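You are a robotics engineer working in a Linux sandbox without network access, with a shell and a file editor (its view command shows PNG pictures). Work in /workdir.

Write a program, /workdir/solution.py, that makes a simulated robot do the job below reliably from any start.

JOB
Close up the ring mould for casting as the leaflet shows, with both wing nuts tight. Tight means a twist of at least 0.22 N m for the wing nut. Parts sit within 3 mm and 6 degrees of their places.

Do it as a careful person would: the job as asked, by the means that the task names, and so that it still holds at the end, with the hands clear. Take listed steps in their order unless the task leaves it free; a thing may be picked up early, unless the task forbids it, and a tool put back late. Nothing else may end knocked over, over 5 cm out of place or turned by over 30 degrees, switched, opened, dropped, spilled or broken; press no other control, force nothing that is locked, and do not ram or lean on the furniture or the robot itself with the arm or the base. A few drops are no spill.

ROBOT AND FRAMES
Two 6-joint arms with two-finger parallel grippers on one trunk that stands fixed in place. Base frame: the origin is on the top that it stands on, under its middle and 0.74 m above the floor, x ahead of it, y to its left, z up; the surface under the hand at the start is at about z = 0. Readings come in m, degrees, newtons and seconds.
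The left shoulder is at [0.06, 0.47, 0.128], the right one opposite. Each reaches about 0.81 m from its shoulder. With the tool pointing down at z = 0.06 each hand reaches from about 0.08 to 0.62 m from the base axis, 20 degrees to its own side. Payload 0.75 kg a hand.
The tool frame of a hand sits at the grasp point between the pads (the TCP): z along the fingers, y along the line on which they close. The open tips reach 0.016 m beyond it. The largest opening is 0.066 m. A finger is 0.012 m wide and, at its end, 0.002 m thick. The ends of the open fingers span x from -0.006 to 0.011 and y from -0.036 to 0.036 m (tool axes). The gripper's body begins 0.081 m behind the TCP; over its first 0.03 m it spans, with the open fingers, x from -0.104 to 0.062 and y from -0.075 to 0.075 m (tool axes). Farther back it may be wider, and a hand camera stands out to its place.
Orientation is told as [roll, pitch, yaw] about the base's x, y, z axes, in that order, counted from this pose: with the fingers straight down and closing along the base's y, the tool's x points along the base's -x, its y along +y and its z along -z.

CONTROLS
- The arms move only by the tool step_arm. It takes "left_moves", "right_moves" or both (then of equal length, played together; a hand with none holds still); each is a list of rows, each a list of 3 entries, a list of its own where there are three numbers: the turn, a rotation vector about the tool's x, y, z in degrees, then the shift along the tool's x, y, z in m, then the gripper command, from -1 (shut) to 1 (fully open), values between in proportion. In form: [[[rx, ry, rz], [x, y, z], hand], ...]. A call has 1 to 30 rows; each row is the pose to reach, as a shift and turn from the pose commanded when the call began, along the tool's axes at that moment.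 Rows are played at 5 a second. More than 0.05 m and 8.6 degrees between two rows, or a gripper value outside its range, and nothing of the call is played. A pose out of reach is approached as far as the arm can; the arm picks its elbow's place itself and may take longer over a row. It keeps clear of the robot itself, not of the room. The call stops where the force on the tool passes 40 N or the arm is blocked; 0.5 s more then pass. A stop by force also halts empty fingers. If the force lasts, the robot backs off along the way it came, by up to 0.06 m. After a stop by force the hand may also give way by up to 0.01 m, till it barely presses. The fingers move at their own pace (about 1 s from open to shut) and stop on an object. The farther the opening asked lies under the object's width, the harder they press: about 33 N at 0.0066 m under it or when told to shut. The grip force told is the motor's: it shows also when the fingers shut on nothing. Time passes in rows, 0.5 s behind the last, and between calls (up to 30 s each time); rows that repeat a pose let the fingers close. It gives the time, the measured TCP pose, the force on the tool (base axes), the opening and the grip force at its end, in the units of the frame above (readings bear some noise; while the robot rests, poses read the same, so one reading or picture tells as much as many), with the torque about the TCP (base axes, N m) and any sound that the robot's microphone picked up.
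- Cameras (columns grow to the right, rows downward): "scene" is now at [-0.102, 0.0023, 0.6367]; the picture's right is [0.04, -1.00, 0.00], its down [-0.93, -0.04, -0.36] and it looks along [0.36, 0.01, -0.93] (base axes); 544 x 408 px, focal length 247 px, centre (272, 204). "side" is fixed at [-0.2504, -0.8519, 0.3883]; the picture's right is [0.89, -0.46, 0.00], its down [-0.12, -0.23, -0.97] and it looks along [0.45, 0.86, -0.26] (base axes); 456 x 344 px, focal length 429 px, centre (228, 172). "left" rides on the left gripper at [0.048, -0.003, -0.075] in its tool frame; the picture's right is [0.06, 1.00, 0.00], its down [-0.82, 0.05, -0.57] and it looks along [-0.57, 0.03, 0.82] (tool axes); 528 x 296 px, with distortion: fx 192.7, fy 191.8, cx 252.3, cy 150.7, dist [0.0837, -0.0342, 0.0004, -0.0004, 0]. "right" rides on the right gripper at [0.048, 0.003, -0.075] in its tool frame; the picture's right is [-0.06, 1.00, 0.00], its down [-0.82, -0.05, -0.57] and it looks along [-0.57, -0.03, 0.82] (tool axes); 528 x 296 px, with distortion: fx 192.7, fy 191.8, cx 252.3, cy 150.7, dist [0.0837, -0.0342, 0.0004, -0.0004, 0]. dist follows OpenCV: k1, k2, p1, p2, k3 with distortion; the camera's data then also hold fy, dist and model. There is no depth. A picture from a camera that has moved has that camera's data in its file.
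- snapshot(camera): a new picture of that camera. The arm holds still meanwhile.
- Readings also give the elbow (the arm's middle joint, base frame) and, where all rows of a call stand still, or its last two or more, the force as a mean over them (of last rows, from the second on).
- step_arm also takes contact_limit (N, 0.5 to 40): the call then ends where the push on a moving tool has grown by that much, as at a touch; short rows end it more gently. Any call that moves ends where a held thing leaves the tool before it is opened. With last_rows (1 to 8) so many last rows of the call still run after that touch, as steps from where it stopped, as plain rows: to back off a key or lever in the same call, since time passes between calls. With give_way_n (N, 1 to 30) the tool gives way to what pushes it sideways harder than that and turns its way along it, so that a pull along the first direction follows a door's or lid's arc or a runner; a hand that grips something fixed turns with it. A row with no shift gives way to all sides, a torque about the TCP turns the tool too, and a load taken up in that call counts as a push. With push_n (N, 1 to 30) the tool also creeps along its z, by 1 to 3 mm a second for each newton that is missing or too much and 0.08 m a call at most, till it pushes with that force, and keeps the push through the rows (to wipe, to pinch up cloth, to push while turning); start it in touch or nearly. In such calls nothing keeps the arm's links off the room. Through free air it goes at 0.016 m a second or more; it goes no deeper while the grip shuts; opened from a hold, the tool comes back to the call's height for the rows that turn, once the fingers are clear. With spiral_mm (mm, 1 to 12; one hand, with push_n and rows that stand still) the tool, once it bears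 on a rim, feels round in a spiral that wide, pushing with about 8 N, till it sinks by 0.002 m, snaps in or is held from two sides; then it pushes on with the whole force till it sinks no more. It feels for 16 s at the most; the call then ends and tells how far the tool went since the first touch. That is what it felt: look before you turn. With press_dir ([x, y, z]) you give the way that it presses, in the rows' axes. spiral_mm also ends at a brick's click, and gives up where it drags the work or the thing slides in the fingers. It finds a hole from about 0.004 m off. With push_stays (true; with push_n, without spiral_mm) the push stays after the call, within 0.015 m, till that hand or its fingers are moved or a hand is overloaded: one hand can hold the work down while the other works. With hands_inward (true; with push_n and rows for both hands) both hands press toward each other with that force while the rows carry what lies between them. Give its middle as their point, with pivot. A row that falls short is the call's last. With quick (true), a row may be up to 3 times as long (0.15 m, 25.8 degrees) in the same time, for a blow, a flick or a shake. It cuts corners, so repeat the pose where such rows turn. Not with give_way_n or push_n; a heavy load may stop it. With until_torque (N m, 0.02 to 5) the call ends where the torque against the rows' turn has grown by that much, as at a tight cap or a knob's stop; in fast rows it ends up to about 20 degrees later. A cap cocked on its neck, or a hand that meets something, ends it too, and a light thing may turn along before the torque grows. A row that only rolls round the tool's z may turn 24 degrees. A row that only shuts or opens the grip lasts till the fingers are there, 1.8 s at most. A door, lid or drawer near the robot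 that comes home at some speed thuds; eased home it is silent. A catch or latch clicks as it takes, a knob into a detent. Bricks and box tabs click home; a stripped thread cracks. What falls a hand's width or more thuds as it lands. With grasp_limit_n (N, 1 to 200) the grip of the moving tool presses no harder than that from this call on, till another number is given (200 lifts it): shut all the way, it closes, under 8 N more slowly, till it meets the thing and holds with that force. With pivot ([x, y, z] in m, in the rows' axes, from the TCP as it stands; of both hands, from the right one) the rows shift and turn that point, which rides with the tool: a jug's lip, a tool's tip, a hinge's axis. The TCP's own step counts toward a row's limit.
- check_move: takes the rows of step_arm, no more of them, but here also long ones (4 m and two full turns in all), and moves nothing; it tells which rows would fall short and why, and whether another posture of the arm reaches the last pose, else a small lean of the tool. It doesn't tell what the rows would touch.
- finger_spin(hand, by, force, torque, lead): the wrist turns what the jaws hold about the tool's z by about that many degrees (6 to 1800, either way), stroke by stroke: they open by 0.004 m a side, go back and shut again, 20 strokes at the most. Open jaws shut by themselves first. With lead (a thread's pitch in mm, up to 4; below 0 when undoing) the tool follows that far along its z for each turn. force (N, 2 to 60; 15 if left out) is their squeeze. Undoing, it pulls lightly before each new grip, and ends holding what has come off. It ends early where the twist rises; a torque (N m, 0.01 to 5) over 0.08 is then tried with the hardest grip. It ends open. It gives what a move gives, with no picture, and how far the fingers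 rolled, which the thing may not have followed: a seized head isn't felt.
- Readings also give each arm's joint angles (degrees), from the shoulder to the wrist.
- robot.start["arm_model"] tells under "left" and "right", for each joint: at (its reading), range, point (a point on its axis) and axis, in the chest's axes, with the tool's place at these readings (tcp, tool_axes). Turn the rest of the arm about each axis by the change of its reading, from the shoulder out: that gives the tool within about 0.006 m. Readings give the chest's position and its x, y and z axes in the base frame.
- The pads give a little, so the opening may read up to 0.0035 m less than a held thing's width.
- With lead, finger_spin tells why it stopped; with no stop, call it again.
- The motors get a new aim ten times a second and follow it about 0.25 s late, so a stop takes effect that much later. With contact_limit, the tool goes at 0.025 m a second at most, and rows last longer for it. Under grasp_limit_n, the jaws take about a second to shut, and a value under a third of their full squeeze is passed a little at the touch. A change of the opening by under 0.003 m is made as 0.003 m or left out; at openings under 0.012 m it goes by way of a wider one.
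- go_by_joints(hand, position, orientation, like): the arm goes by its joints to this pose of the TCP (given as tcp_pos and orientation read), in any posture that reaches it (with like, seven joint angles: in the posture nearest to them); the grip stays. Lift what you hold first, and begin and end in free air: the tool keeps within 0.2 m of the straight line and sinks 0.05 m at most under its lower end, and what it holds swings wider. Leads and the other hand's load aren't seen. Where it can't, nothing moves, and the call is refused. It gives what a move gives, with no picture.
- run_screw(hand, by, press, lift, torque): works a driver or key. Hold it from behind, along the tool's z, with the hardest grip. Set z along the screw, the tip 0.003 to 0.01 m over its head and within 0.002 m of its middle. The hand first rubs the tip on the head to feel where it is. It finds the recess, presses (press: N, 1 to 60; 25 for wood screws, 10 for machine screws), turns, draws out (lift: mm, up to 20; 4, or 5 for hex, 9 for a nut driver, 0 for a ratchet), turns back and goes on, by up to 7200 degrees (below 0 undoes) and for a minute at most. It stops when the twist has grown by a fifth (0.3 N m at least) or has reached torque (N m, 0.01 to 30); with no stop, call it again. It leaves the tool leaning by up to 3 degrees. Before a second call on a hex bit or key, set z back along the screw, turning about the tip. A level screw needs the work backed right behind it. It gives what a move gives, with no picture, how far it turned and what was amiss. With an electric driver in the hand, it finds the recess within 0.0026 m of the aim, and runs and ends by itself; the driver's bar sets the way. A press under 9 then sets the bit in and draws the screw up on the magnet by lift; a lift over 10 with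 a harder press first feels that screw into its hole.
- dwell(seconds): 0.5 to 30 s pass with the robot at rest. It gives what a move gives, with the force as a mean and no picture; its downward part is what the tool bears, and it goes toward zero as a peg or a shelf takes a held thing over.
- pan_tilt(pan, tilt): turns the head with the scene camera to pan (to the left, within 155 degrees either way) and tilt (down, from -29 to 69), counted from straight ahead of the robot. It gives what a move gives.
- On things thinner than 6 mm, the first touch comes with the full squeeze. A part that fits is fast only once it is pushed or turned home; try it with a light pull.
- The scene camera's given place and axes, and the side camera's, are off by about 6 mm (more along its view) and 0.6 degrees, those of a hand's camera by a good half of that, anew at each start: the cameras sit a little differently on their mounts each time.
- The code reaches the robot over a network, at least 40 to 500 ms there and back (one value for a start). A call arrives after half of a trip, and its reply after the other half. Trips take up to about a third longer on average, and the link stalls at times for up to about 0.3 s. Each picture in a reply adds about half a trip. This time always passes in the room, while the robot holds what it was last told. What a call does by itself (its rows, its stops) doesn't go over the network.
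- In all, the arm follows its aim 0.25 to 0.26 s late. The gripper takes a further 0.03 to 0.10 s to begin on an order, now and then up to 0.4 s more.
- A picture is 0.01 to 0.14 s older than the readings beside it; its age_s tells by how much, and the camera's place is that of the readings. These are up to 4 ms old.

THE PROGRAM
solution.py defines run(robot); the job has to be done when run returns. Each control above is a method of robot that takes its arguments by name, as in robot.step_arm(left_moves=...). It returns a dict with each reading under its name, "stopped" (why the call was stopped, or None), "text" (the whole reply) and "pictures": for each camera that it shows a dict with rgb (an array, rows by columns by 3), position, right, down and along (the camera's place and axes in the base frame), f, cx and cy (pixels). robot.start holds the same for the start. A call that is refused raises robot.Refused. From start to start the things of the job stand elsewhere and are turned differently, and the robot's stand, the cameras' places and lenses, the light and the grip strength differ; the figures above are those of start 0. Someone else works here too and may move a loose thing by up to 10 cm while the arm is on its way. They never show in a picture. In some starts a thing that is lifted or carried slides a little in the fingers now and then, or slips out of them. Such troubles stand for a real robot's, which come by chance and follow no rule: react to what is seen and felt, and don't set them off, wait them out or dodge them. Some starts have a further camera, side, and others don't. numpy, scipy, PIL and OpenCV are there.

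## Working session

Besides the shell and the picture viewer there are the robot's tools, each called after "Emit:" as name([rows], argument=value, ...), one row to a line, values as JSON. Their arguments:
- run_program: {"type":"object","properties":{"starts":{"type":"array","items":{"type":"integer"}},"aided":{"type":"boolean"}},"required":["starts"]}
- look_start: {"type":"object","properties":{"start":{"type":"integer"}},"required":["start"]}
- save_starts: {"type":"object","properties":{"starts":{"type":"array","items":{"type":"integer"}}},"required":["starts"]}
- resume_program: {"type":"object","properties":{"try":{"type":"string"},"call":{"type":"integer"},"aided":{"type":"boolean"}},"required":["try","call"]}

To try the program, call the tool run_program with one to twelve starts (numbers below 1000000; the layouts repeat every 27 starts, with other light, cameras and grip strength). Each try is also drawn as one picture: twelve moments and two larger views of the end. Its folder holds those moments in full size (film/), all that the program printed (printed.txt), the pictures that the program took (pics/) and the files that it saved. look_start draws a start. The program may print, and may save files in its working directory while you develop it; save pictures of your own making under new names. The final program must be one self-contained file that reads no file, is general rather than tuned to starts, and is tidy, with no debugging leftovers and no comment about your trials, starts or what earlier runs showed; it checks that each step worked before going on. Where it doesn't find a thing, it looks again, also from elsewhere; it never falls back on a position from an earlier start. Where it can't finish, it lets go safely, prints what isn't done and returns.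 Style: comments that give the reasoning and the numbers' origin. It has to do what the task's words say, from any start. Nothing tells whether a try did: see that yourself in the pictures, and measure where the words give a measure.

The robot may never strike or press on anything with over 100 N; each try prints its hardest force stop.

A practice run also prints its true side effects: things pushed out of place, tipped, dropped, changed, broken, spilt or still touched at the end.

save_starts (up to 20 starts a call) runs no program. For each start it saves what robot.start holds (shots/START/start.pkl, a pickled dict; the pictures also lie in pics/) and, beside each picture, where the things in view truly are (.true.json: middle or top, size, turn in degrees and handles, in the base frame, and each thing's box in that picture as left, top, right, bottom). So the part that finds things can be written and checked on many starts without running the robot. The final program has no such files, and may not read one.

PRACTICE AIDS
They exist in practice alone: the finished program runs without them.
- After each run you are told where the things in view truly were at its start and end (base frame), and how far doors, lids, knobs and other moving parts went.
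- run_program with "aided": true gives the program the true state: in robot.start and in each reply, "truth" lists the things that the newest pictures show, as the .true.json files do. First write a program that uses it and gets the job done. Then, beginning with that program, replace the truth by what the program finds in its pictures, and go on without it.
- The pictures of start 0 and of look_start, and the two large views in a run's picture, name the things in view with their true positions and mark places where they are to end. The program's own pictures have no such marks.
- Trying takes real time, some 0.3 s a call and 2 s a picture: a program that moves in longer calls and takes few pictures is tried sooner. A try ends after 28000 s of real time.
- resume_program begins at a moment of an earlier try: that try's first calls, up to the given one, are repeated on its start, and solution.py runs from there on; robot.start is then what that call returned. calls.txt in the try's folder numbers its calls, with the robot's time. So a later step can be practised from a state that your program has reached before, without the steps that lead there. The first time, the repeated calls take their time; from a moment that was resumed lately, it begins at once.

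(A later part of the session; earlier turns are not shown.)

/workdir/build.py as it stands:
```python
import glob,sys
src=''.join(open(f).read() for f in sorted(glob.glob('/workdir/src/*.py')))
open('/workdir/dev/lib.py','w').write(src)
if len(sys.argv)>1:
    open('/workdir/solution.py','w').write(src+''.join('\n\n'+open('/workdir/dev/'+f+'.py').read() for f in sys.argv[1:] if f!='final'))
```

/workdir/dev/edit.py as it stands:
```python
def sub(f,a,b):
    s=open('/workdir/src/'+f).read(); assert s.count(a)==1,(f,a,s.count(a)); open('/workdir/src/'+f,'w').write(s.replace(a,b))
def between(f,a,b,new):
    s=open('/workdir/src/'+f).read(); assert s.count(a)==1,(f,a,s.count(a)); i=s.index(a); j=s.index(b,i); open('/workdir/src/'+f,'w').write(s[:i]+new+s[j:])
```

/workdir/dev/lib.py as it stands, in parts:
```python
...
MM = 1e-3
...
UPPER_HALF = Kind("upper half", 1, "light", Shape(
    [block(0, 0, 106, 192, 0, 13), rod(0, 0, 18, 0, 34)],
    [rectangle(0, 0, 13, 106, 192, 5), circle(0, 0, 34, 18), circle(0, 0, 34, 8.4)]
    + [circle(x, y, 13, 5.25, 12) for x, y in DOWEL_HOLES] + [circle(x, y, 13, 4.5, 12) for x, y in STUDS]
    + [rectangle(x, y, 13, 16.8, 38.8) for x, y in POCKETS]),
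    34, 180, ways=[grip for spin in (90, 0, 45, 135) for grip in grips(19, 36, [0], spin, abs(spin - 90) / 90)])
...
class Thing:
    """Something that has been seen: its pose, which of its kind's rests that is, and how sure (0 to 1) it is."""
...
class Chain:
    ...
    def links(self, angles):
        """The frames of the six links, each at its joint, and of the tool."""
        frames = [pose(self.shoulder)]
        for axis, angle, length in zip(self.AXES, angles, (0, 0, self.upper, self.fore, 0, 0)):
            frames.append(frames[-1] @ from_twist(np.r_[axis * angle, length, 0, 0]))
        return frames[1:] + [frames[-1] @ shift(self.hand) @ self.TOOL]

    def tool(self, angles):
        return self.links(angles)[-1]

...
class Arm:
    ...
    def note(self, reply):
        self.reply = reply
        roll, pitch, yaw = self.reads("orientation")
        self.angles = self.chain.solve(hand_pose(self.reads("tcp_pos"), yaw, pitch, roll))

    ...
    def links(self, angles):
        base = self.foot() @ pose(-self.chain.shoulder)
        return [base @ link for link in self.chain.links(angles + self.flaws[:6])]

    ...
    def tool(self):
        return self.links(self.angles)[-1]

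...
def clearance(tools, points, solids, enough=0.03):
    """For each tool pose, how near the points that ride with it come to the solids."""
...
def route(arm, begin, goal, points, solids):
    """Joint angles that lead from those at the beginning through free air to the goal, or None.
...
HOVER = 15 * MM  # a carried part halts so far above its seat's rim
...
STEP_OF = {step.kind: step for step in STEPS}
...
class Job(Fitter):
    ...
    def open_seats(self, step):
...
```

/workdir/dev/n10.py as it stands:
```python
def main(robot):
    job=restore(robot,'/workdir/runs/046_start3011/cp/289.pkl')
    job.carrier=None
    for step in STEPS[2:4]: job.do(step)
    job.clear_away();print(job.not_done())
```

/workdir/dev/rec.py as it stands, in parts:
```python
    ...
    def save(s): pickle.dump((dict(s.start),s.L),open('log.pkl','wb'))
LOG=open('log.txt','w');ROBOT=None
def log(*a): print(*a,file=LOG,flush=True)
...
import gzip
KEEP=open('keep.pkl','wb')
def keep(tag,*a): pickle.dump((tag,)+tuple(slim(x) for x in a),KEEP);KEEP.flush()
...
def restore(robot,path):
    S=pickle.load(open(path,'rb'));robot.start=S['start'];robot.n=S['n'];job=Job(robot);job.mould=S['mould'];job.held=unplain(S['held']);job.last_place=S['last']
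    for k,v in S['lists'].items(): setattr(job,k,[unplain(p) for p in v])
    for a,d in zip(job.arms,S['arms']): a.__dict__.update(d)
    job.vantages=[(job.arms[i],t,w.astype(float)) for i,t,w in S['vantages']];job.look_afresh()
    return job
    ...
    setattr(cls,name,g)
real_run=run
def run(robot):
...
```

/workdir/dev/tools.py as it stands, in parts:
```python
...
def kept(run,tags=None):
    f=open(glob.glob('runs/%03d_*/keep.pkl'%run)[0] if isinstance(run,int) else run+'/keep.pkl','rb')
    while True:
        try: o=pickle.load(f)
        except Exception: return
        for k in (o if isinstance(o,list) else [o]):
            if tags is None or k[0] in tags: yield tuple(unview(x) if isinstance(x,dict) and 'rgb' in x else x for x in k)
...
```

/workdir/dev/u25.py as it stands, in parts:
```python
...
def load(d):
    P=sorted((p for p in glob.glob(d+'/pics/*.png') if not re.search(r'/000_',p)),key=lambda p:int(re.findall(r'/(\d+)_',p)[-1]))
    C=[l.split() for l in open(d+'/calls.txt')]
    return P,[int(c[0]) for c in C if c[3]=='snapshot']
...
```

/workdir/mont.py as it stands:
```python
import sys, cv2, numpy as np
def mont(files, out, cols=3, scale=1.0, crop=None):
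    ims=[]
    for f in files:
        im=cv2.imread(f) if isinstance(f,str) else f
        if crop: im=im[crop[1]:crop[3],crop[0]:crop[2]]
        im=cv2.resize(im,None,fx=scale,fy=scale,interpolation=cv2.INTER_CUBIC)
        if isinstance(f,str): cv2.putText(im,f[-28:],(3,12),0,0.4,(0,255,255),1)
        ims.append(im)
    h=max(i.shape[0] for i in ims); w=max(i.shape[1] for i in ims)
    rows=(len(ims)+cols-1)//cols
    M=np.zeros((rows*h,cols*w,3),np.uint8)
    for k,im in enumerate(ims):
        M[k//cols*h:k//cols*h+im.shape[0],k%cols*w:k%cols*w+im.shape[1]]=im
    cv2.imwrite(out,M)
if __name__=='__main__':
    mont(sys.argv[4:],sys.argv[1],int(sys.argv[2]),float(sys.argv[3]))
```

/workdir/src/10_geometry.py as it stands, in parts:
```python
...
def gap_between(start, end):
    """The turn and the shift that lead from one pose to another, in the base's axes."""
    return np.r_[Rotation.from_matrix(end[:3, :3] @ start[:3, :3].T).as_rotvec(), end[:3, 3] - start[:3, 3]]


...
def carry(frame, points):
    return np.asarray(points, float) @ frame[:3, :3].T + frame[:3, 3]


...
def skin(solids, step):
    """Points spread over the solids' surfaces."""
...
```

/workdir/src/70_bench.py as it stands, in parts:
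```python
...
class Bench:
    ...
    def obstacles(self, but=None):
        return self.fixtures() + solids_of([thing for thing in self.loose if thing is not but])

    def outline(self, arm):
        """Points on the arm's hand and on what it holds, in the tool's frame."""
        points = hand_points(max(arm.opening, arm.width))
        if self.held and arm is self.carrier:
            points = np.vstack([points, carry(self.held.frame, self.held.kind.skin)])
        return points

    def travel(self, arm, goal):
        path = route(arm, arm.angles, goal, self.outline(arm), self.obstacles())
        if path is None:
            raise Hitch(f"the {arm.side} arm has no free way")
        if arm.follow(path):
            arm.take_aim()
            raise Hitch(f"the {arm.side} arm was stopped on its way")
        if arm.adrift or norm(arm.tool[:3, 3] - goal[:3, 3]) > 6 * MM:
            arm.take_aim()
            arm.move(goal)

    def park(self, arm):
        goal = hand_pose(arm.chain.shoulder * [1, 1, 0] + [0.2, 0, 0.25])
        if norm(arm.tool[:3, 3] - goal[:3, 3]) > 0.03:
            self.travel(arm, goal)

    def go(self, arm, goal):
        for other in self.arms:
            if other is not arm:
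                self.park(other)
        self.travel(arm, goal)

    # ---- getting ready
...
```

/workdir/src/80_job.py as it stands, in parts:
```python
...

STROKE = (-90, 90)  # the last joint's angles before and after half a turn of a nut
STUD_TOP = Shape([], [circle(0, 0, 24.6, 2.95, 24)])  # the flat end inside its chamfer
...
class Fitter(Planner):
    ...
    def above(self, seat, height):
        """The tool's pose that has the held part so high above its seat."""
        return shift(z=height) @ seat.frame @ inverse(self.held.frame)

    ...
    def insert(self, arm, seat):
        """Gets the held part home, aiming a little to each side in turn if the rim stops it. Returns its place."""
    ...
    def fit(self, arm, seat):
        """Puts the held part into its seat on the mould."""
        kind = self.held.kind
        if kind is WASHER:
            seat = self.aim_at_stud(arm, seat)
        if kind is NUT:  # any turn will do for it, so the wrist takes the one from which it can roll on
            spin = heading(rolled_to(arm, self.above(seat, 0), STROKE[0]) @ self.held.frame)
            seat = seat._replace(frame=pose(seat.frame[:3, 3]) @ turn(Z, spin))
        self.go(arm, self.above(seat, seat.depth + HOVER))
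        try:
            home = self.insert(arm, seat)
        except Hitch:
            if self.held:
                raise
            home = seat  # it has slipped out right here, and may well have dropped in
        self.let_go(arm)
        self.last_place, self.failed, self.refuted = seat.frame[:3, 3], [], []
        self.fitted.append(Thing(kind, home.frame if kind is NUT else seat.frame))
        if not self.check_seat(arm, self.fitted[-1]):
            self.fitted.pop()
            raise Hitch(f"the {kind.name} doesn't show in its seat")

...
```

Emit:
resume_program(try="046_start3011", call=289, aided=true)

```text
start 3011: the program ran to its end; ended at 720 s after 100 calls; force stops 0; side effects: none; picture: runs/047_start3011/film.png
truly, at the start (base frame, m): dowel pin middle [0.383, 0.324, 0.016], turned -128.0 degrees; dowel pin middle [0.041, 0.152, 0.016], turned 25.0 degrees; slot core middle [0.08, 0.216, 0.015], turned 140.0 degrees; slot core middle [0.29, 0.088, 0.015], turned 173.0 degrees; slot core middle [0.179, 0.126, 0.015], turned 8.0 degrees; slot core middle [0.028, 0.105, 0.015], turned -73.0 degrees; upper mould half middle [0.224, -0.353, 0.017], turned -88.0 degrees; pouring bush middle [0.085, -0.04, 0.02], turned -4.0 degrees; thick washer middle [0.319, 0.182, 0.003], turned 39.0 degrees; thick washer middle [0.009, -0.233, 0.003], turned 92.0 degrees; wing nut middle [0.299, -0.12, 0.011], turned -110.0 degrees; wing nut middle [0.242, -0.176, 0.011], turned 54.0 degrees; mould leaflet middle [0.468, 0.045, 0.133], turned -88.0 degrees; dowel holder middle [0.256, 0.27, 0.008], turned -90.0 degrees; aluminium ingot middle [0.501, 0.345, 0.016], turned 3.0 degrees; aluminium ingot middle [0.496, 0.42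, 0.016], turned -2.0 degrees
truly, at the end (base frame, m): dowel pin middle [0.159, -0.079, 0.028], turned -82.0 degrees; dowel pin middle [0.233, 0.079, 0.028], turned -20.0 degrees; slot core middle [0.168, 0.035, 0.027], turned -90.0 degrees; slot core middle [0.224, 0.035, 0.027], turned -90.0 degrees; slot core middle [0.224, -0.035, 0.027], turned -90.0 degrees; slot core middle [0.168, -0.035, 0.027], turned -90.0 degrees; upper mould half middle [0.196, 0.0, 0.041], turned -90.0 degrees; pouring bush middle [0.195, 0.0, 0.064], turned -18.0 degrees; thick washer middle [0.319, 0.182, 0.003], turned 39.0 degrees; thick washer middle [0.009, -0.233, 0.003], turned 92.0 degrees; wing nut middle [0.299, -0.12, 0.011], turned -110.0 degrees; wing nut middle [0.242, -0.176, 0.011], turned 54.0 degrees; raw rectangle ring middle [0.26, -0.675, 0.025], turned -90.0 degrees; raw slider middle [0.217, -0.675, 0.026], turned -90.0 degrees; raw d-ring middle [0.303, -0.675, 0.027], turned -90.0 degrees; dowel holder middle [0.256, 0.27, 0.008], turned -90.0 degrees
['2 x wing nut not fitted', '2 x washer not fitted', '2 x wing nut not tight']
```

```bash
cd /workdir; cut -c1-190 runs/047_start3011/log.txt
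```

```text
CHECKPOINT 289 t 0 
PLAN upper half right -5.8 lean 0 cost 1.0 open 50 half(228,-355)0.83 -> [197.85   2.45  24.05] 0.1s call 289
  take_in right [ 0.23 -0.35  0.08] 5/6 1.3s []
  again [ 0.09 -0.18  1.99 -0.62  2.84 -0.06] sh 0.95 mk 0.36 from plan [ 0.09 -0.18  1.99 -0.62  2.84 -0.06] T[ 2.5 -0.   0.1] tilt 0 yaw -87.0
  reached [ 0.22 -0.1   0.2  -0.46 -0.2  -0.32] [0.1 0.5 2.7]
  noted [-0.25 -0.01  0.  ] T[2.7 0.4 0.1] tilt 0 yaw -87.0
  picked 0.0357 23.9 hold [ 0.01  0.01  0.1  -0.6  -0.   -1.1 ]
  sight right [0. 0. 0. 0. 0. 0.] sh 0.00 mk 0.00
  hold [0. 0. 0. 0. 0. 0.] 0.0347 T[ 7.2  0.1 -4.7] tilt 27 yaw -77.0
HITCH in measure_tilt : the upper half has swung round in the fingers t 595.2 call 304
  hold [0. 0. 0. 0. 0. 0.] 0.0347 T[ 6.   0.6 -8. ] tilt 5 yaw -76.0
  lined 7 [0.46 0.42 5.61]
  lowered [1.27 0.59 3.48] [-5.2 -3.5 20.6]
  set down
CHECKPOINT 317 t 614.8 
PLAN upper half right -5.1 lean 0 cost 0.0 open 50 half(340,-300)1.00 -> [197.85   2.45  24.05] 0.1s call 317
  take_in right [ 0.34 -0.3   0.07] 6/6 1.1s []
  again [ 0.03 -0.34 14.06  3.01  0.07  0.05] sh 0.94 mk 0.37 from plan [ 0.03 -0.34 14.63  3.2   0.76  0.05] T[2.  1.2 0. ] tilt 0 yaw -76.0
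  reached [ 0.02 -0.19  0.1  -0.74 -0.39  0.32] [ 0.  -0.1  2.9]
  noted [0. 0. 0.] T[2.  1.5 0. ] tilt 0 yaw -76.0
  picked 0.0357 24.3 hold [ 0.02  0.3   0.3   0.6  -0.01 -0.09]
  sight right [0. 0. 0. 0. 0. 0.] sh 0.00 mk -1.00
  hold [0. 0. 0. 0. 0. 0.] 0.0357 T[0.3 0.1 0.8] tilt 0 yaw -90.0
  tilt [ 0.11 -0.01  0.04  0.04 -0.29  0.12] T[0.2 0.4 0.6] tilt 0 yaw -90.0
  lined 3 [-0.68 -0.25  0.89]
  lowered [-0.21 -0.25 -1.13] [-1.5 -1.5  1.3]
  sight right [ 0.03 -0.17  0.14  0.12 -0.24 -0.86] sh 0.89 mk 0.26
  seat [ 0.05 -0.12  0.23  0.04 -0.05 -0.7 ] sh 0.94 mk 0.28 T[0. 0. 0.] tilt 0 yaw -90.0 t 663.6
CHECKPOINT 352 t 663.6 
PLAN pouring bush right -6.5 lean 15 cost 1.0 open 46 bush(87,-39)1.06 -> [197.85   2.45  44.05] 1.8s call 352
  take_in right [ 0.1  -0.03  0.08] 5/5 0.5s []
  again [-0.    0.03  0.    0.3  -0.01  0.15] sh 1.00 mk 0.37 from plan [-0.    0.03  0.    0.44  0.87  0.15] T[ 0.3 -0.3 -0.1] tilt 0 yaw -4.0
  reached [-0.27  0.11 -0.08 -0.41 -0.48 -0.73] [-0.1 -2.2  1.4]
  noted [0. 0. 0.] T[ 0.1  0.3 -0.1] tilt 0 yaw -4.0
  picked 0.0309 24.2 hold [-0.33 -0.18 -0.04 -0.44  0.15 -1.37]
  sight right [ 0.15 -0.04  0.06 -0.05  0.41 -0.62] sh 0.96 mk 0.41
  hold [0. 0. 0. 0. 0. 0.] 0.0309 T[-1.   0.2  0.1] tilt 0 yaw -18.0
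  tilt [0. 0. 0. 0. 0. 0.] T[-1.   0.2  0.1] tilt 0 yaw -18.0
  lined 11 [-1.   -0.14  0.95]
  lowered [ 0.12 -0.08  0.42] [ 0.9 -0.4  7.4]
  sight right [-0.   -0.05  0.03 -0.26 -0.   -0.47] sh 0.92 mk 0.44
  seat [-0.15 -0.22 -0.   -0.3   0.22  0.1 ] sh 1.00 mk 0.51 T[-1.  0.  0.] tilt 0 yaw -18.0 t 714.5
END t 719.8 calls 389 real 245 cpu 10 MB 232
```

View /workdir/runs/047_start3011/film.png

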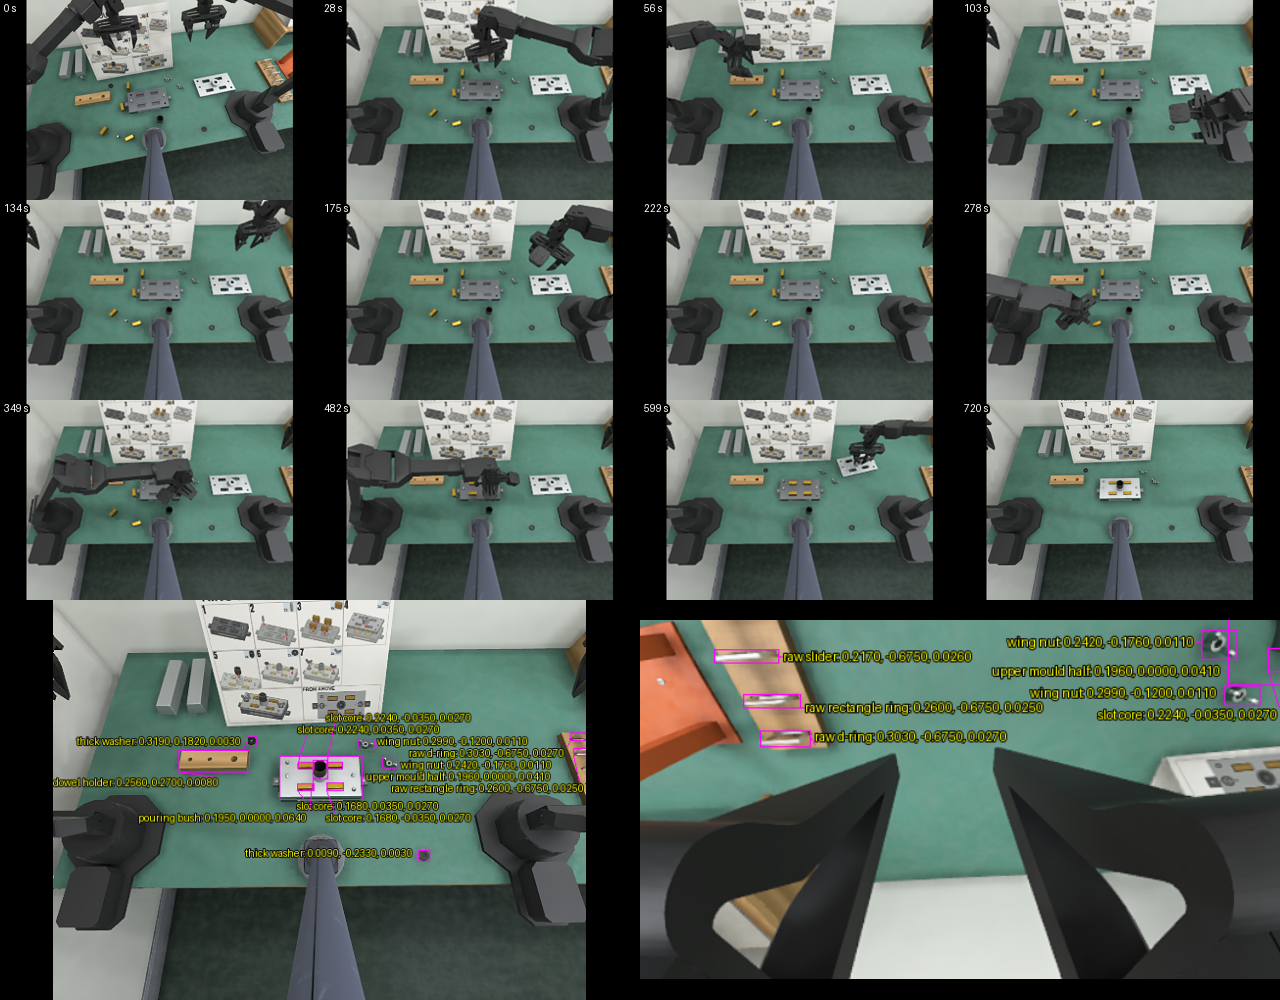

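```bash
cd /workdir; cat > dev/x3.py <<'E'
from tools import *
S,L=pickle.load(open('runs/047_start3011/log.pkl','rb'))
for i in range(0,17):
    n,k,r=L[i]
    if isinstance(r,str): print(i,n,r);continue
    rows=k.get('right_moves')
    print(i,n,r.get('t'),r.get('right_tcp_pos'),r.get('right_orientation'),r.get('right_contact_force'),r.get('right_grip_width'))
    if rows and len(rows)>12:
        for row in rows: print('     ',np.round(row[0],1),np.round(np.array(row[1])*1e3))
    t=[x for x in r.get('truth') or [] if x['name']=='upper mould half']
    if t and n=='snapshot': print('     TRUE',t[0])
E
python3 dev/x3.py; ls runs/047_start3011/film runs/047_start3011/pics
```

```text
0 step_arm 573.4 [0.2245, -0.3536, 0.0769] [1.8, -1.0, -0.9] [0.1, 1.2, 2.4] 0.0496
      [-0.5  0.4 -5.4] [-6. -1.  4.]
      [ -0.5   0.4 -10.8] [-10.  -1.  10.]
      [ -0.6   0.3 -16.1] [-13.  -1.  15.]
      [ -0.6   0.3 -21.5] [-17.  -1.  20.]
      [ -0.6   0.2 -26.8] [-20.  -2.  26.]
      [ -0.7   0.2 -32.2] [-24.  -2.  31.]
      [ -0.7   0.1 -37.5] [-27.  -2.  37.]
      [ -0.7   0.  -42.9] [-31.  -3.  42.]
      [ -0.8  -0.  -48.3] [-34.  -3.  47.]
      [ -0.8  -0.1 -53.6] [-38.  -4.  53.]
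      [ -0.7  -0.2 -59. ] [-41.  -4.  58.]
      [ -0.6  -0.3 -64.3] [-44.  -5.  64.]
      [ -0.4  -0.4 -69.7] [-48.  -6.  70.]
      [ -0.   -0.4 -75. ] [-51.  -7.  77.]
      [  0.1  -0.5 -80.4] [-55.  -7.  82.]
      [  0.2  -0.5 -85.7] [-58.  -8.  88.]
      [  0.2  -0.5 -91.1] [-61.  -9.  93.]
      [  0.2  -0.5 -91.1] [-61.  -9.  93.]
      [  0.2  -0.5 -91.1] [-61.  -9.  93.]
1 snapshot None None None None None
     TRUE {'name': 'upper mould half', 'centre': [0.224, -0.355, 0.017], 'size': [0.192, 0.106, 0.034], 'yaw': -87.0, 'tilt': 0, 'foot_top_z': [0.0, 0.034]}
2 step_arm 576.8 [0.224, -0.3517, 0.0625] [1.6, -0.8, 0.7] [-0.3, -0.1, 3.0] 0.0496
3 step_arm 578.5 [0.2233, -0.3512, 0.0531] [1.6, -0.9, 1.0] [1.1, -0.5, 1.8] 0.0496
4 step_arm 579.8 [0.2236, -0.3516, 0.0455] [1.8, -1.1, 1.0] [-0.8, -0.5, 1.7] 0.0496
5 step_arm 581.1 [0.2237, -0.3514, 0.0395] [1.7, -1.3, 0.8] [0.6, -0.2, 2.8] 0.0496
6 step_arm 582.5 [0.2231, -0.3517, 0.0315] [1.9, -1.2, 1.0] [0.1, 0.5, 2.7] 0.0496
7 step_arm 584.1 [0.2227, -0.3519, 0.0307] [1.7, -1.1, 0.9] [-0.8, -1.1, 9.0] 0.0357
8 snapshot None None None None None
     TRUE {'name': 'upper mould half', 'centre': [0.224, -0.355, 0.017], 'size': [0.192, 0.106, 0.034], 'yaw': -87.0, 'tilt': 0, 'foot_top_z': [0.0, 0.034]}
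9 step_arm 586.9 [0.2214, -0.3529, 0.0682] [1.4, -0.7, 1.0] [1.3, 1.0, -9.1] 0.0357
10 step_arm 590.4 [0.2256, -0.0129, 0.0956] [-0.1, -1.1, -3.3] [4.7, -22.4, 2.6] 0.0347
      [0.4 0.8 0.2] [-12.  25.   4.]
      [0.5 1.1 0.3] [-21.  50.   3.]
      [0.3 1.2 0.5] [-29.  78.   2.]
      [0.2 1.3 0.7] [-34. 107.   1.]
      [0.1 1.4 0.9] [-37. 137.  -1.]
      [0.  1.5 1.1] [-37. 167.  -2.]
      [-0.1  1.6  1.3] [-34. 199.  -3.]
      [-0.2  1.7  1.5] [-28. 231.  -5.]
      [-0.3  1.9  1.7] [-19. 263.  -7.]
      [-0.4  2.   1.9] [ -7. 296.  -8.]
      [-0.5  2.2  2.1] [  8. 328. -10.]
      [-0.5  2.3  2.3] [ 26. 359. -13.]
      [-0.5  2.3  2.3] [ 26. 359. -13.]
      [-0.5  2.3  2.3] [ 26. 359. -13.]
11 go_by_joints 591.4 [0.2259, -0.0131, 0.0955] [-0.1, -1.1, -3.2] [0.6, -0.4, -5.1] 0.0347
12 step_arm 592.9 [0.2273, -0.0121, 0.095] [0.2, -1.0, -3.3] [4.9, -18.0, 1.6] 0.0347
13 snapshot None None None None None
     TRUE {'name': 'upper mould half', 'centre': [0.237, -0.017, 0.075], 'size': [0.192, 0.106, 0.034], 'yaw': -77.0, 'tilt': 27, 'foot_top_z': [0.022, 0.129]}
14 step_arm 595.2 [0.226, -0.0119, 0.1261] [-0.8, -0.6, -2.8] [0.7, 2.7, -8.6] 0.0347
15 step_arm 598.9 [0.3367, -0.3011, 0.045] [1.6, -0.9, -2.5] [-0.2, -0.1, -1.7] 0.0347
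      [ 1.2  0.6 -0.4] [-22. -25.  18.]
      [ 1.1  0.7 -0.5] [-42. -50.  23.]
      [ 1.   0.6 -0.6] [-61. -75.  29.]
      [ 0.8  0.6 -0.7] [ -77. -101.   34.]
      [ 0.7  0.5 -0.7] [ -91. -128.   39.]
      [ 0.5  0.4 -0.8] [-102. -155.   44.]
      [ 0.4  0.3 -0.8] [-111. -182.   48.]
      [ 0.3  0.1 -0.9] [-118. -209.   53.]
      [ 0.2 -0.1 -0.9] [-122. -235.   58.]
      [ 0.1 -0.3 -0.9] [-124. -261.   62.]
      [ 0.1 -0.5 -0.9] [-125. -287.   67.]
      [ 0.8  0.4 -0.9] [-122. -288.   98.]
      [ 0.8  0.4 -0.9] [-122. -288.   98.]
      [ 0.8  0.4 -0.9] [-122. -288.   98.]
16 snapshot None None None None None
     TRUE {'name': 'upper mould half', 'centre': [0.341, -0.304, 0.023], 'size': [0.192, 0.106, 0.034], 'yaw': -76.0, 'tilt': 5, 'foot_top_z': [0.0, 0.046]}
runs/047_start3011/film:
00_0s.png
01_28s.png
02_56s.png
03_103s.png
04_134s.png
05_175s.png
06_222s.png
07_278s.png
08_349s.png
09_482s.png
10_599s.png
11_720s.png

runs/047_start3011/pics:
333_right.json
333_right.png
335_right.json
335_right.png
342_right.json
342_right.png
347_right.json
347_right.png
351_right.json
351_right.png
364_right.json
364_right.png
372_right.json
372_right.png
377_right.json
377_right.png
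398_right.json
398_right.png
401_right.json
401_right.png
408_right.json
408_right.png
411_right.json
411_right.png
436_right.json
436_right.png
```

```bash
cd /workdir; python3 - <<'E'
import sys;sys.path.insert(0,'dev')
from edit import *
sub('70_bench.py','''    def travel(self, arm, goal):
        path = route(arm, arm.angles, goal, self.outline(arm), self.obstacles())
''','''    def travel(self, arm, goal, droop=0.0):
        """Takes the hand there through free air, which it is even if its load hangs lower by `droop`."""
        points = self.outline(arm)
        path = route(arm, arm.angles, goal, np.vstack([points, points + droop * Z]) if droop else points,
                     self.obstacles())
''')
sub('70_bench.py','''    def go(self, arm, goal):
''','''    def go(self, arm, goal, droop=0.0):
''')
sub('70_bench.py','''                self.park(other)
        self.travel(arm, goal)
''','''                self.park(other)
        self.travel(arm, goal, droop)
''')
sub('80_job.py','''        self.go(arm, self.above(seat, seat.depth + HOVER))
        try:
''','''        droop = HEAVY_DROOP if kind is UPPER_HALF else 0.0
        self.go(arm, self.above(seat, seat.depth + HOVER + droop), droop)
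        try:
''')
sub('80_job.py','''STROKE = (-90, 90)''','''HEAVY_DROOP = 12 * MM  # the upper half's 7 N bend the arm by 4 mm, and it may slide 8 mm down in the fingers
STROKE = (-90, 90)''')
E
python3 build.py rec hooks n10
```

```text
(no output)
```

Emit:
resume_program(try="046_start3011", call=289, aided=true)

```text
start 3011: the program ran to its end; ended at 662 s after 64 calls; force stops 0; side effects: none; picture: runs/048_start3011/film.png
truly, at the start (base frame, m): dowel pin middle [0.383, 0.324, 0.016], turned -128.0 degrees; dowel pin middle [0.041, 0.152, 0.016], turned 25.0 degrees; slot core middle [0.08, 0.216, 0.015], turned 140.0 degrees; slot core middle [0.29, 0.088, 0.015], turned 173.0 degrees; slot core middle [0.179, 0.126, 0.015], turned 8.0 degrees; slot core middle [0.028, 0.105, 0.015], turned -73.0 degrees; upper mould half middle [0.224, -0.353, 0.017], turned -88.0 degrees; pouring bush middle [0.085, -0.04, 0.02], turned -4.0 degrees; thick washer middle [0.319, 0.182, 0.003], turned 39.0 degrees; thick washer middle [0.009, -0.233, 0.003], turned 92.0 degrees; wing nut middle [0.299, -0.12, 0.011], turned -110.0 degrees; wing nut middle [0.242, -0.176, 0.011], turned 54.0 degrees; mould leaflet middle [0.468, 0.045, 0.133], turned -88.0 degrees; dowel holder middle [0.256, 0.27, 0.008], turned -90.0 degrees; aluminium ingot middle [0.501, 0.345, 0.016], turned 3.0 degrees; aluminium ingot middle [0.496, 0.42, 0.016], turned -2.0 degrees
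truly, at the end (base frame, m): dowel pin middle [0.159, -0.079, 0.028], turned -82.0 degrees; dowel pin middle [0.233, 0.079, 0.028], turned -20.0 degrees; slot core middle [0.168, 0.035, 0.027], turned -90.0 degrees; slot core middle [0.224, 0.035, 0.027], turned -90.0 degrees; slot core middle [0.224, -0.035, 0.027], turned -90.0 degrees; slot core middle [0.168, -0.035, 0.027], turned -90.0 degrees; upper mould half middle [0.196, 0.0, 0.041], turned -90.0 degrees; pouring bush middle [0.196, 0.001, 0.064], turned -18.0 degrees; thick washer middle [0.319, 0.182, 0.003], turned 39.0 degrees; thick washer middle [0.009, -0.233, 0.003], turned 92.0 degrees; wing nut middle [0.299, -0.12, 0.011], turned -110.0 degrees; wing nut middle [0.242, -0.176, 0.011], turned 54.0 degrees; raw rectangle ring middle [0.26, -0.675, 0.025], turned -90.0 degrees; raw slider middle [0.217, -0.675, 0.026], turned -90.0 degrees; raw d-ring middle [0.303, -0.675, 0.027], turned -90.0 degrees; dowel holder middle [0.256, 0.27, 0.008], turned -90.0 degrees
['2 x wing nut not fitted', '2 x washer not fitted', '2 x wing nut not tight']
```

```bash
cd /workdir; cut -c1-190 runs/048_start3011/log.txt
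```

```text
CHECKPOINT 289 t 0 
PLAN upper half right -5.8 lean 0 cost 1.0 open 50 half(228,-355)0.83 -> [197.85   2.45  24.05] 0.1s call 289
  take_in right [ 0.23 -0.36  0.08] 5/6 1.5s []
  again [ 0.1  -0.2   1.99 -0.43  2.89 -0.11] sh 0.94 mk 0.37 from plan [ 0.1  -0.2   1.99 -0.43  2.89 -0.11] T[ 2.3 -0.1  0.2] tilt 0 yaw -87.0
  reached [ 0.21  0.02  0.2  -1.04  0.45 -0.68] [0.2 0.3 2.4]
  noted [0. 0. 0.] T[2.3 0.6 0.2] tilt 0 yaw -87.0
  picked 0.0357 24.2 hold [-0.08 -0.21  0.19 -1.51  0.03 -1.84]
  sight right [0. 0. 0. 0. 0. 0.] sh 0.00 mk -1.00
  hold [0. 0. 0. 0. 0. 0.] 0.0357 T[-0.5  0.2  1.7] tilt 1 yaw -90.0
  tilt [ 0.01 -0.13 -0.04 -0.17 -0.02  0.18] T[-0.3  0.2  1.5] tilt 1 yaw -90.0
  lined 3 [ 0.04 -0.22  2.16]
  lowered [ 0.65  0.04 -0.97] [-0.2 -2.  -0.5]
  sight right [ 0.09 -0.05 -0.04  0.29  0.17 -0.81] sh 0.85 mk 0.28
  seat [ 0.04 -0.07 -0.14  0.28  0.16 -0.59] sh 0.91 mk 0.31 T[0. 1. 0.] tilt 0 yaw -90.0 t 618.2
CHECKPOINT 324 t 618.2 
PLAN pouring bush right -6.5 lean 15 cost 1.0 open 46 bush(87,-39)1.06 -> [197.85   2.45  44.05] 1.8s call 324
  take_in right [ 0.1  -0.03  0.08] 5/5 0.4s []
  again [ 0.    0.    0.   -0.51  0.04  0.01] sh 0.96 mk 0.35 from plan [0.   0.   0.   0.26 0.6  0.01] T[ 0.4 -0.   0. ] tilt 0 yaw -4.0
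  reached [-0.12  0.12  0.09 -0.12 -0.06 -0.38] [0.  0.3 1.7]
  noted [ 0. -0.  0.] T[-0.5 -0.1  0. ] tilt 0 yaw -4.0
  picked 0.0309 24.5 hold [-0.1  -0.14  0.06 -0.53  0.04 -0.73]
  sight right [ 0.12 -0.09 -0.09  0.44  0.59 -0.53] sh 0.94 mk 0.40
  hold [0. 0. 0. 0. 0. 0.] 0.0309 T[ 0.3 -0.2  0.1] tilt 0 yaw -18.0
  tilt [0. 0. 0. 0. 0. 0.] T[ 0.3 -0.2  0.1] tilt 0 yaw -18.0
  lined 3 [-0.41  0.17 -0.61]
  lowered [0.27 0.71 0.06] [3.6 7.9 0.7]
  sight right [-0.02 -0.05 -0.04  0.38  0.2  -0.38] sh 0.94 mk 0.43
  seat [-0.31  0.11 -0.56  0.2   0.5   0.33] sh 0.96 mk 0.48 T[-0.  1.  0.] tilt 0 yaw -18.0 t 656.4
END t 661.5 calls 353 real 122 cpu 7 MB 232
```

```bash
cd /workdir; cat > dev/x4.py <<'E'
from tools import *
exec(open('dev/rec.py').read().replace("open('log.txt','w')","open('/dev/null','w')").replace("open('keep.pkl','wb')","open('/dev/null','wb')").split('real_run=run')[0])
class R: Refused=Exception
for run in ('047','048'):
    S,L=pickle.load(open('runs/%s_start3011/log.pkl'%run,'rb'))
    r=R();job=restore(r,'runs/046_start3011/cp/289.pkl');arm=job.arms[0]
    H=[h for h in kept('runs/%s_start3011'%run,['held'])][0];hold=H[4]
    print(run,[ (i,L[i][0],len(L[i][1].get('right_moves',[]))) for i in range(8,14)])
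    arm.note(L[9][2]);a0=arm.angles.copy();print('start',(arm.tool@hold)[:3,3]*1e3)
    arm.note(L[10][2]);print('end',(arm.tool@hold)[:3,3]*1e3,L[10][2]['right_contact_force'])
    job.held=Thing(UPPER_HALF,hold);job.carrier=arm;job.loose=[t for t in job.loose if t.kind is not UPPER_HALF]
    droop=0.012*(run=='048')
    seat=job.open_seats(STEP_OF[UPPER_HALF])[0]
    goal=min((job.above(seat._replace(frame=seat.frame@s),seat.depth+HOVER+droop) for s in UPPER_HALF.spins),key=lambda g:norm(gap_between(g,arm.tool)[:3]))
    print('goal',(goal@hold)[:3,3]*1e3)
    pts=job.outline(arm)
    path=route(arm,a0,goal,np.vstack([pts,pts+droop*Z]),job.obstacles())
    fine=carry(hold,skin(UPPER_HALF.shape.solids,0.003))
    P=np.vstack([a0,path]);P=np.vstack([a+(b-a)*t for a,b in zip(P,P[1:]) for t in (0,.33,.66)])
    T=np.array([arm.links(a)[-1] for a in P])
    for t,c,f in zip(T,clearance(T,pts,job.obstacles()),clearance(T,fine,job.obstacles())):
        if c<0.03: print((t@hold)[:3,3]*1e3,'coarse %.1f fine %.1f'%(c*1e3,f*1e3))
E
python3 dev/x4.py; grep -n -A14 "^def skin" src/10_geometry.py
```

```text
047 [(8, 'snapshot', 0), (9, 'step_arm', 8), (10, 'step_arm', 14), (11, 'go_by_joints', 0), (12, 'step_arm', 4), (13, 'snapshot', 0)]
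start [ 225.51 -354.03   37.67]
end [230.64 -15.8   63.4 ] [4.7, -22.4, 2.6]
goal [197.85   2.45  63.55]
[ 247.7  -303.81   42.05] coarse 29.1 fine 28.8
[ 250.47 -294.92   42.95] coarse 24.7 fine 24.7
[ 252.97 -285.87   43.68] coarse 22.6 fine 22.6
[ 255.25 -276.4    44.23] coarse 23.5 fine 22.9
[ 257.2  -267.05   45.12] coarse 25.4 fine 23.9
[ 258.86 -257.58   45.84] coarse 25.2 fine 24.5
[ 260.25 -247.7    46.41] coarse 26.9 fine 25.1
[ 261.35 -237.96   47.28] coarse 26.3 fine 26.0
[ 262.13 -228.13   48.  ] coarse 27.2 fine 26.6
[ 262.59 -217.93   48.58] coarse 27.6 fine 27.3
[ 262.8  -207.86   49.44] coarse 28.5 fine 28.2
[ 262.66 -197.74   50.15] coarse 24.2 fine 24.2
[ 262.17 -187.27   50.74] coarse 14.2 fine 14.2
[ 261.45 -176.94   51.59] coarse 5.8 fine 5.8
[ 260.38 -166.6    52.3 ] coarse 4.7 fine 4.0
[ 258.9  -155.96   52.89] coarse 5.9 fine 4.3
[ 257.23 -145.44   53.74] coarse 5.2 fine 5.1
[ 255.19 -134.96   54.45] coarse 6.5 fine 5.8
[ 252.71 -124.21   55.04] coarse 6.4 fine 6.4
[ 250.07 -113.58   55.88] coarse 7.8 fine 7.3
[ 247.05 -103.03   56.59] coarse 8.5 fine 8.0
[243.54 -92.26  57.18] coarse 10.8 fine 8.6
[239.91 -81.58  58.02] coarse 11.4 fine 9.5
[235.89 -71.04  58.72] coarse 11.0 fine 10.2
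[231.35 -60.34  59.31] coarse 10.8 fine 10.8
[226.73 -49.68  60.15] coarse 11.9 fine 11.6
[221.71 -39.22  60.85] coarse 13.5 fine 12.3
[216.12 -28.69  61.44] coarse 14.0 fine 12.9
[210.5  -18.11  62.28] coarse 13.7 fine 13.7
[204.48  -7.83  62.98] coarse 14.8 fine 14.4
048 [(8, 'snapshot', 0), (9, 'step_arm', 8), (10, 'step_arm', 16), (11, 'go_by_joints', 0), (12, 'step_arm', 3), (13, 'snapshot', 0)]
start [ 225.77 -353.08   37.52]
end [193.08   1.98  70.42] [0.0, 0.0, -2.3]
goal [197.85   2.45  75.55]
[ 262.33 -191.5    68.47] coarse 26.9 fine 26.9
[ 261.77 -182.07   70.07] coarse 23.5 fine 23.5
[ 260.87 -172.36   71.62] coarse 23.2 fine 23.2
[ 259.82 -162.76   73.32] coarse 25.4 fine 24.8
[ 258.45 -153.18   74.92] coarse 26.5 fine 26.4
[ 256.71 -143.34   76.46] coarse 28.1 fine 27.9
[ 254.84 -133.61   78.16] coarse 29.7 fine 29.6
182:def skin(solids, step):
183-    """Points spread over the solids' surfaces."""
184-    clouds = []
185-    for solid in solids:
186-        points = lattice(*[np.linspace(-1, 1, int(2 * half / step) + 2) for half in solid.half])
187-        points = points[np.abs(points).max(1) == 1]
188-        if solid.is_round:
189-            points[:, :2] *= (np.abs(points[:, :2]).max(1) / np.maximum(np.hypot(*points[:, :2].T), 1e-9))[:, None]
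190-        clouds.append(carry(solid.frame, points * solid.half))
191-    return np.vstack(clouds)
192-
193-
194-class Shape:
195-    """Solids, the sharp edges on them, and those solids whose flanks show as edges too."""
196-
```

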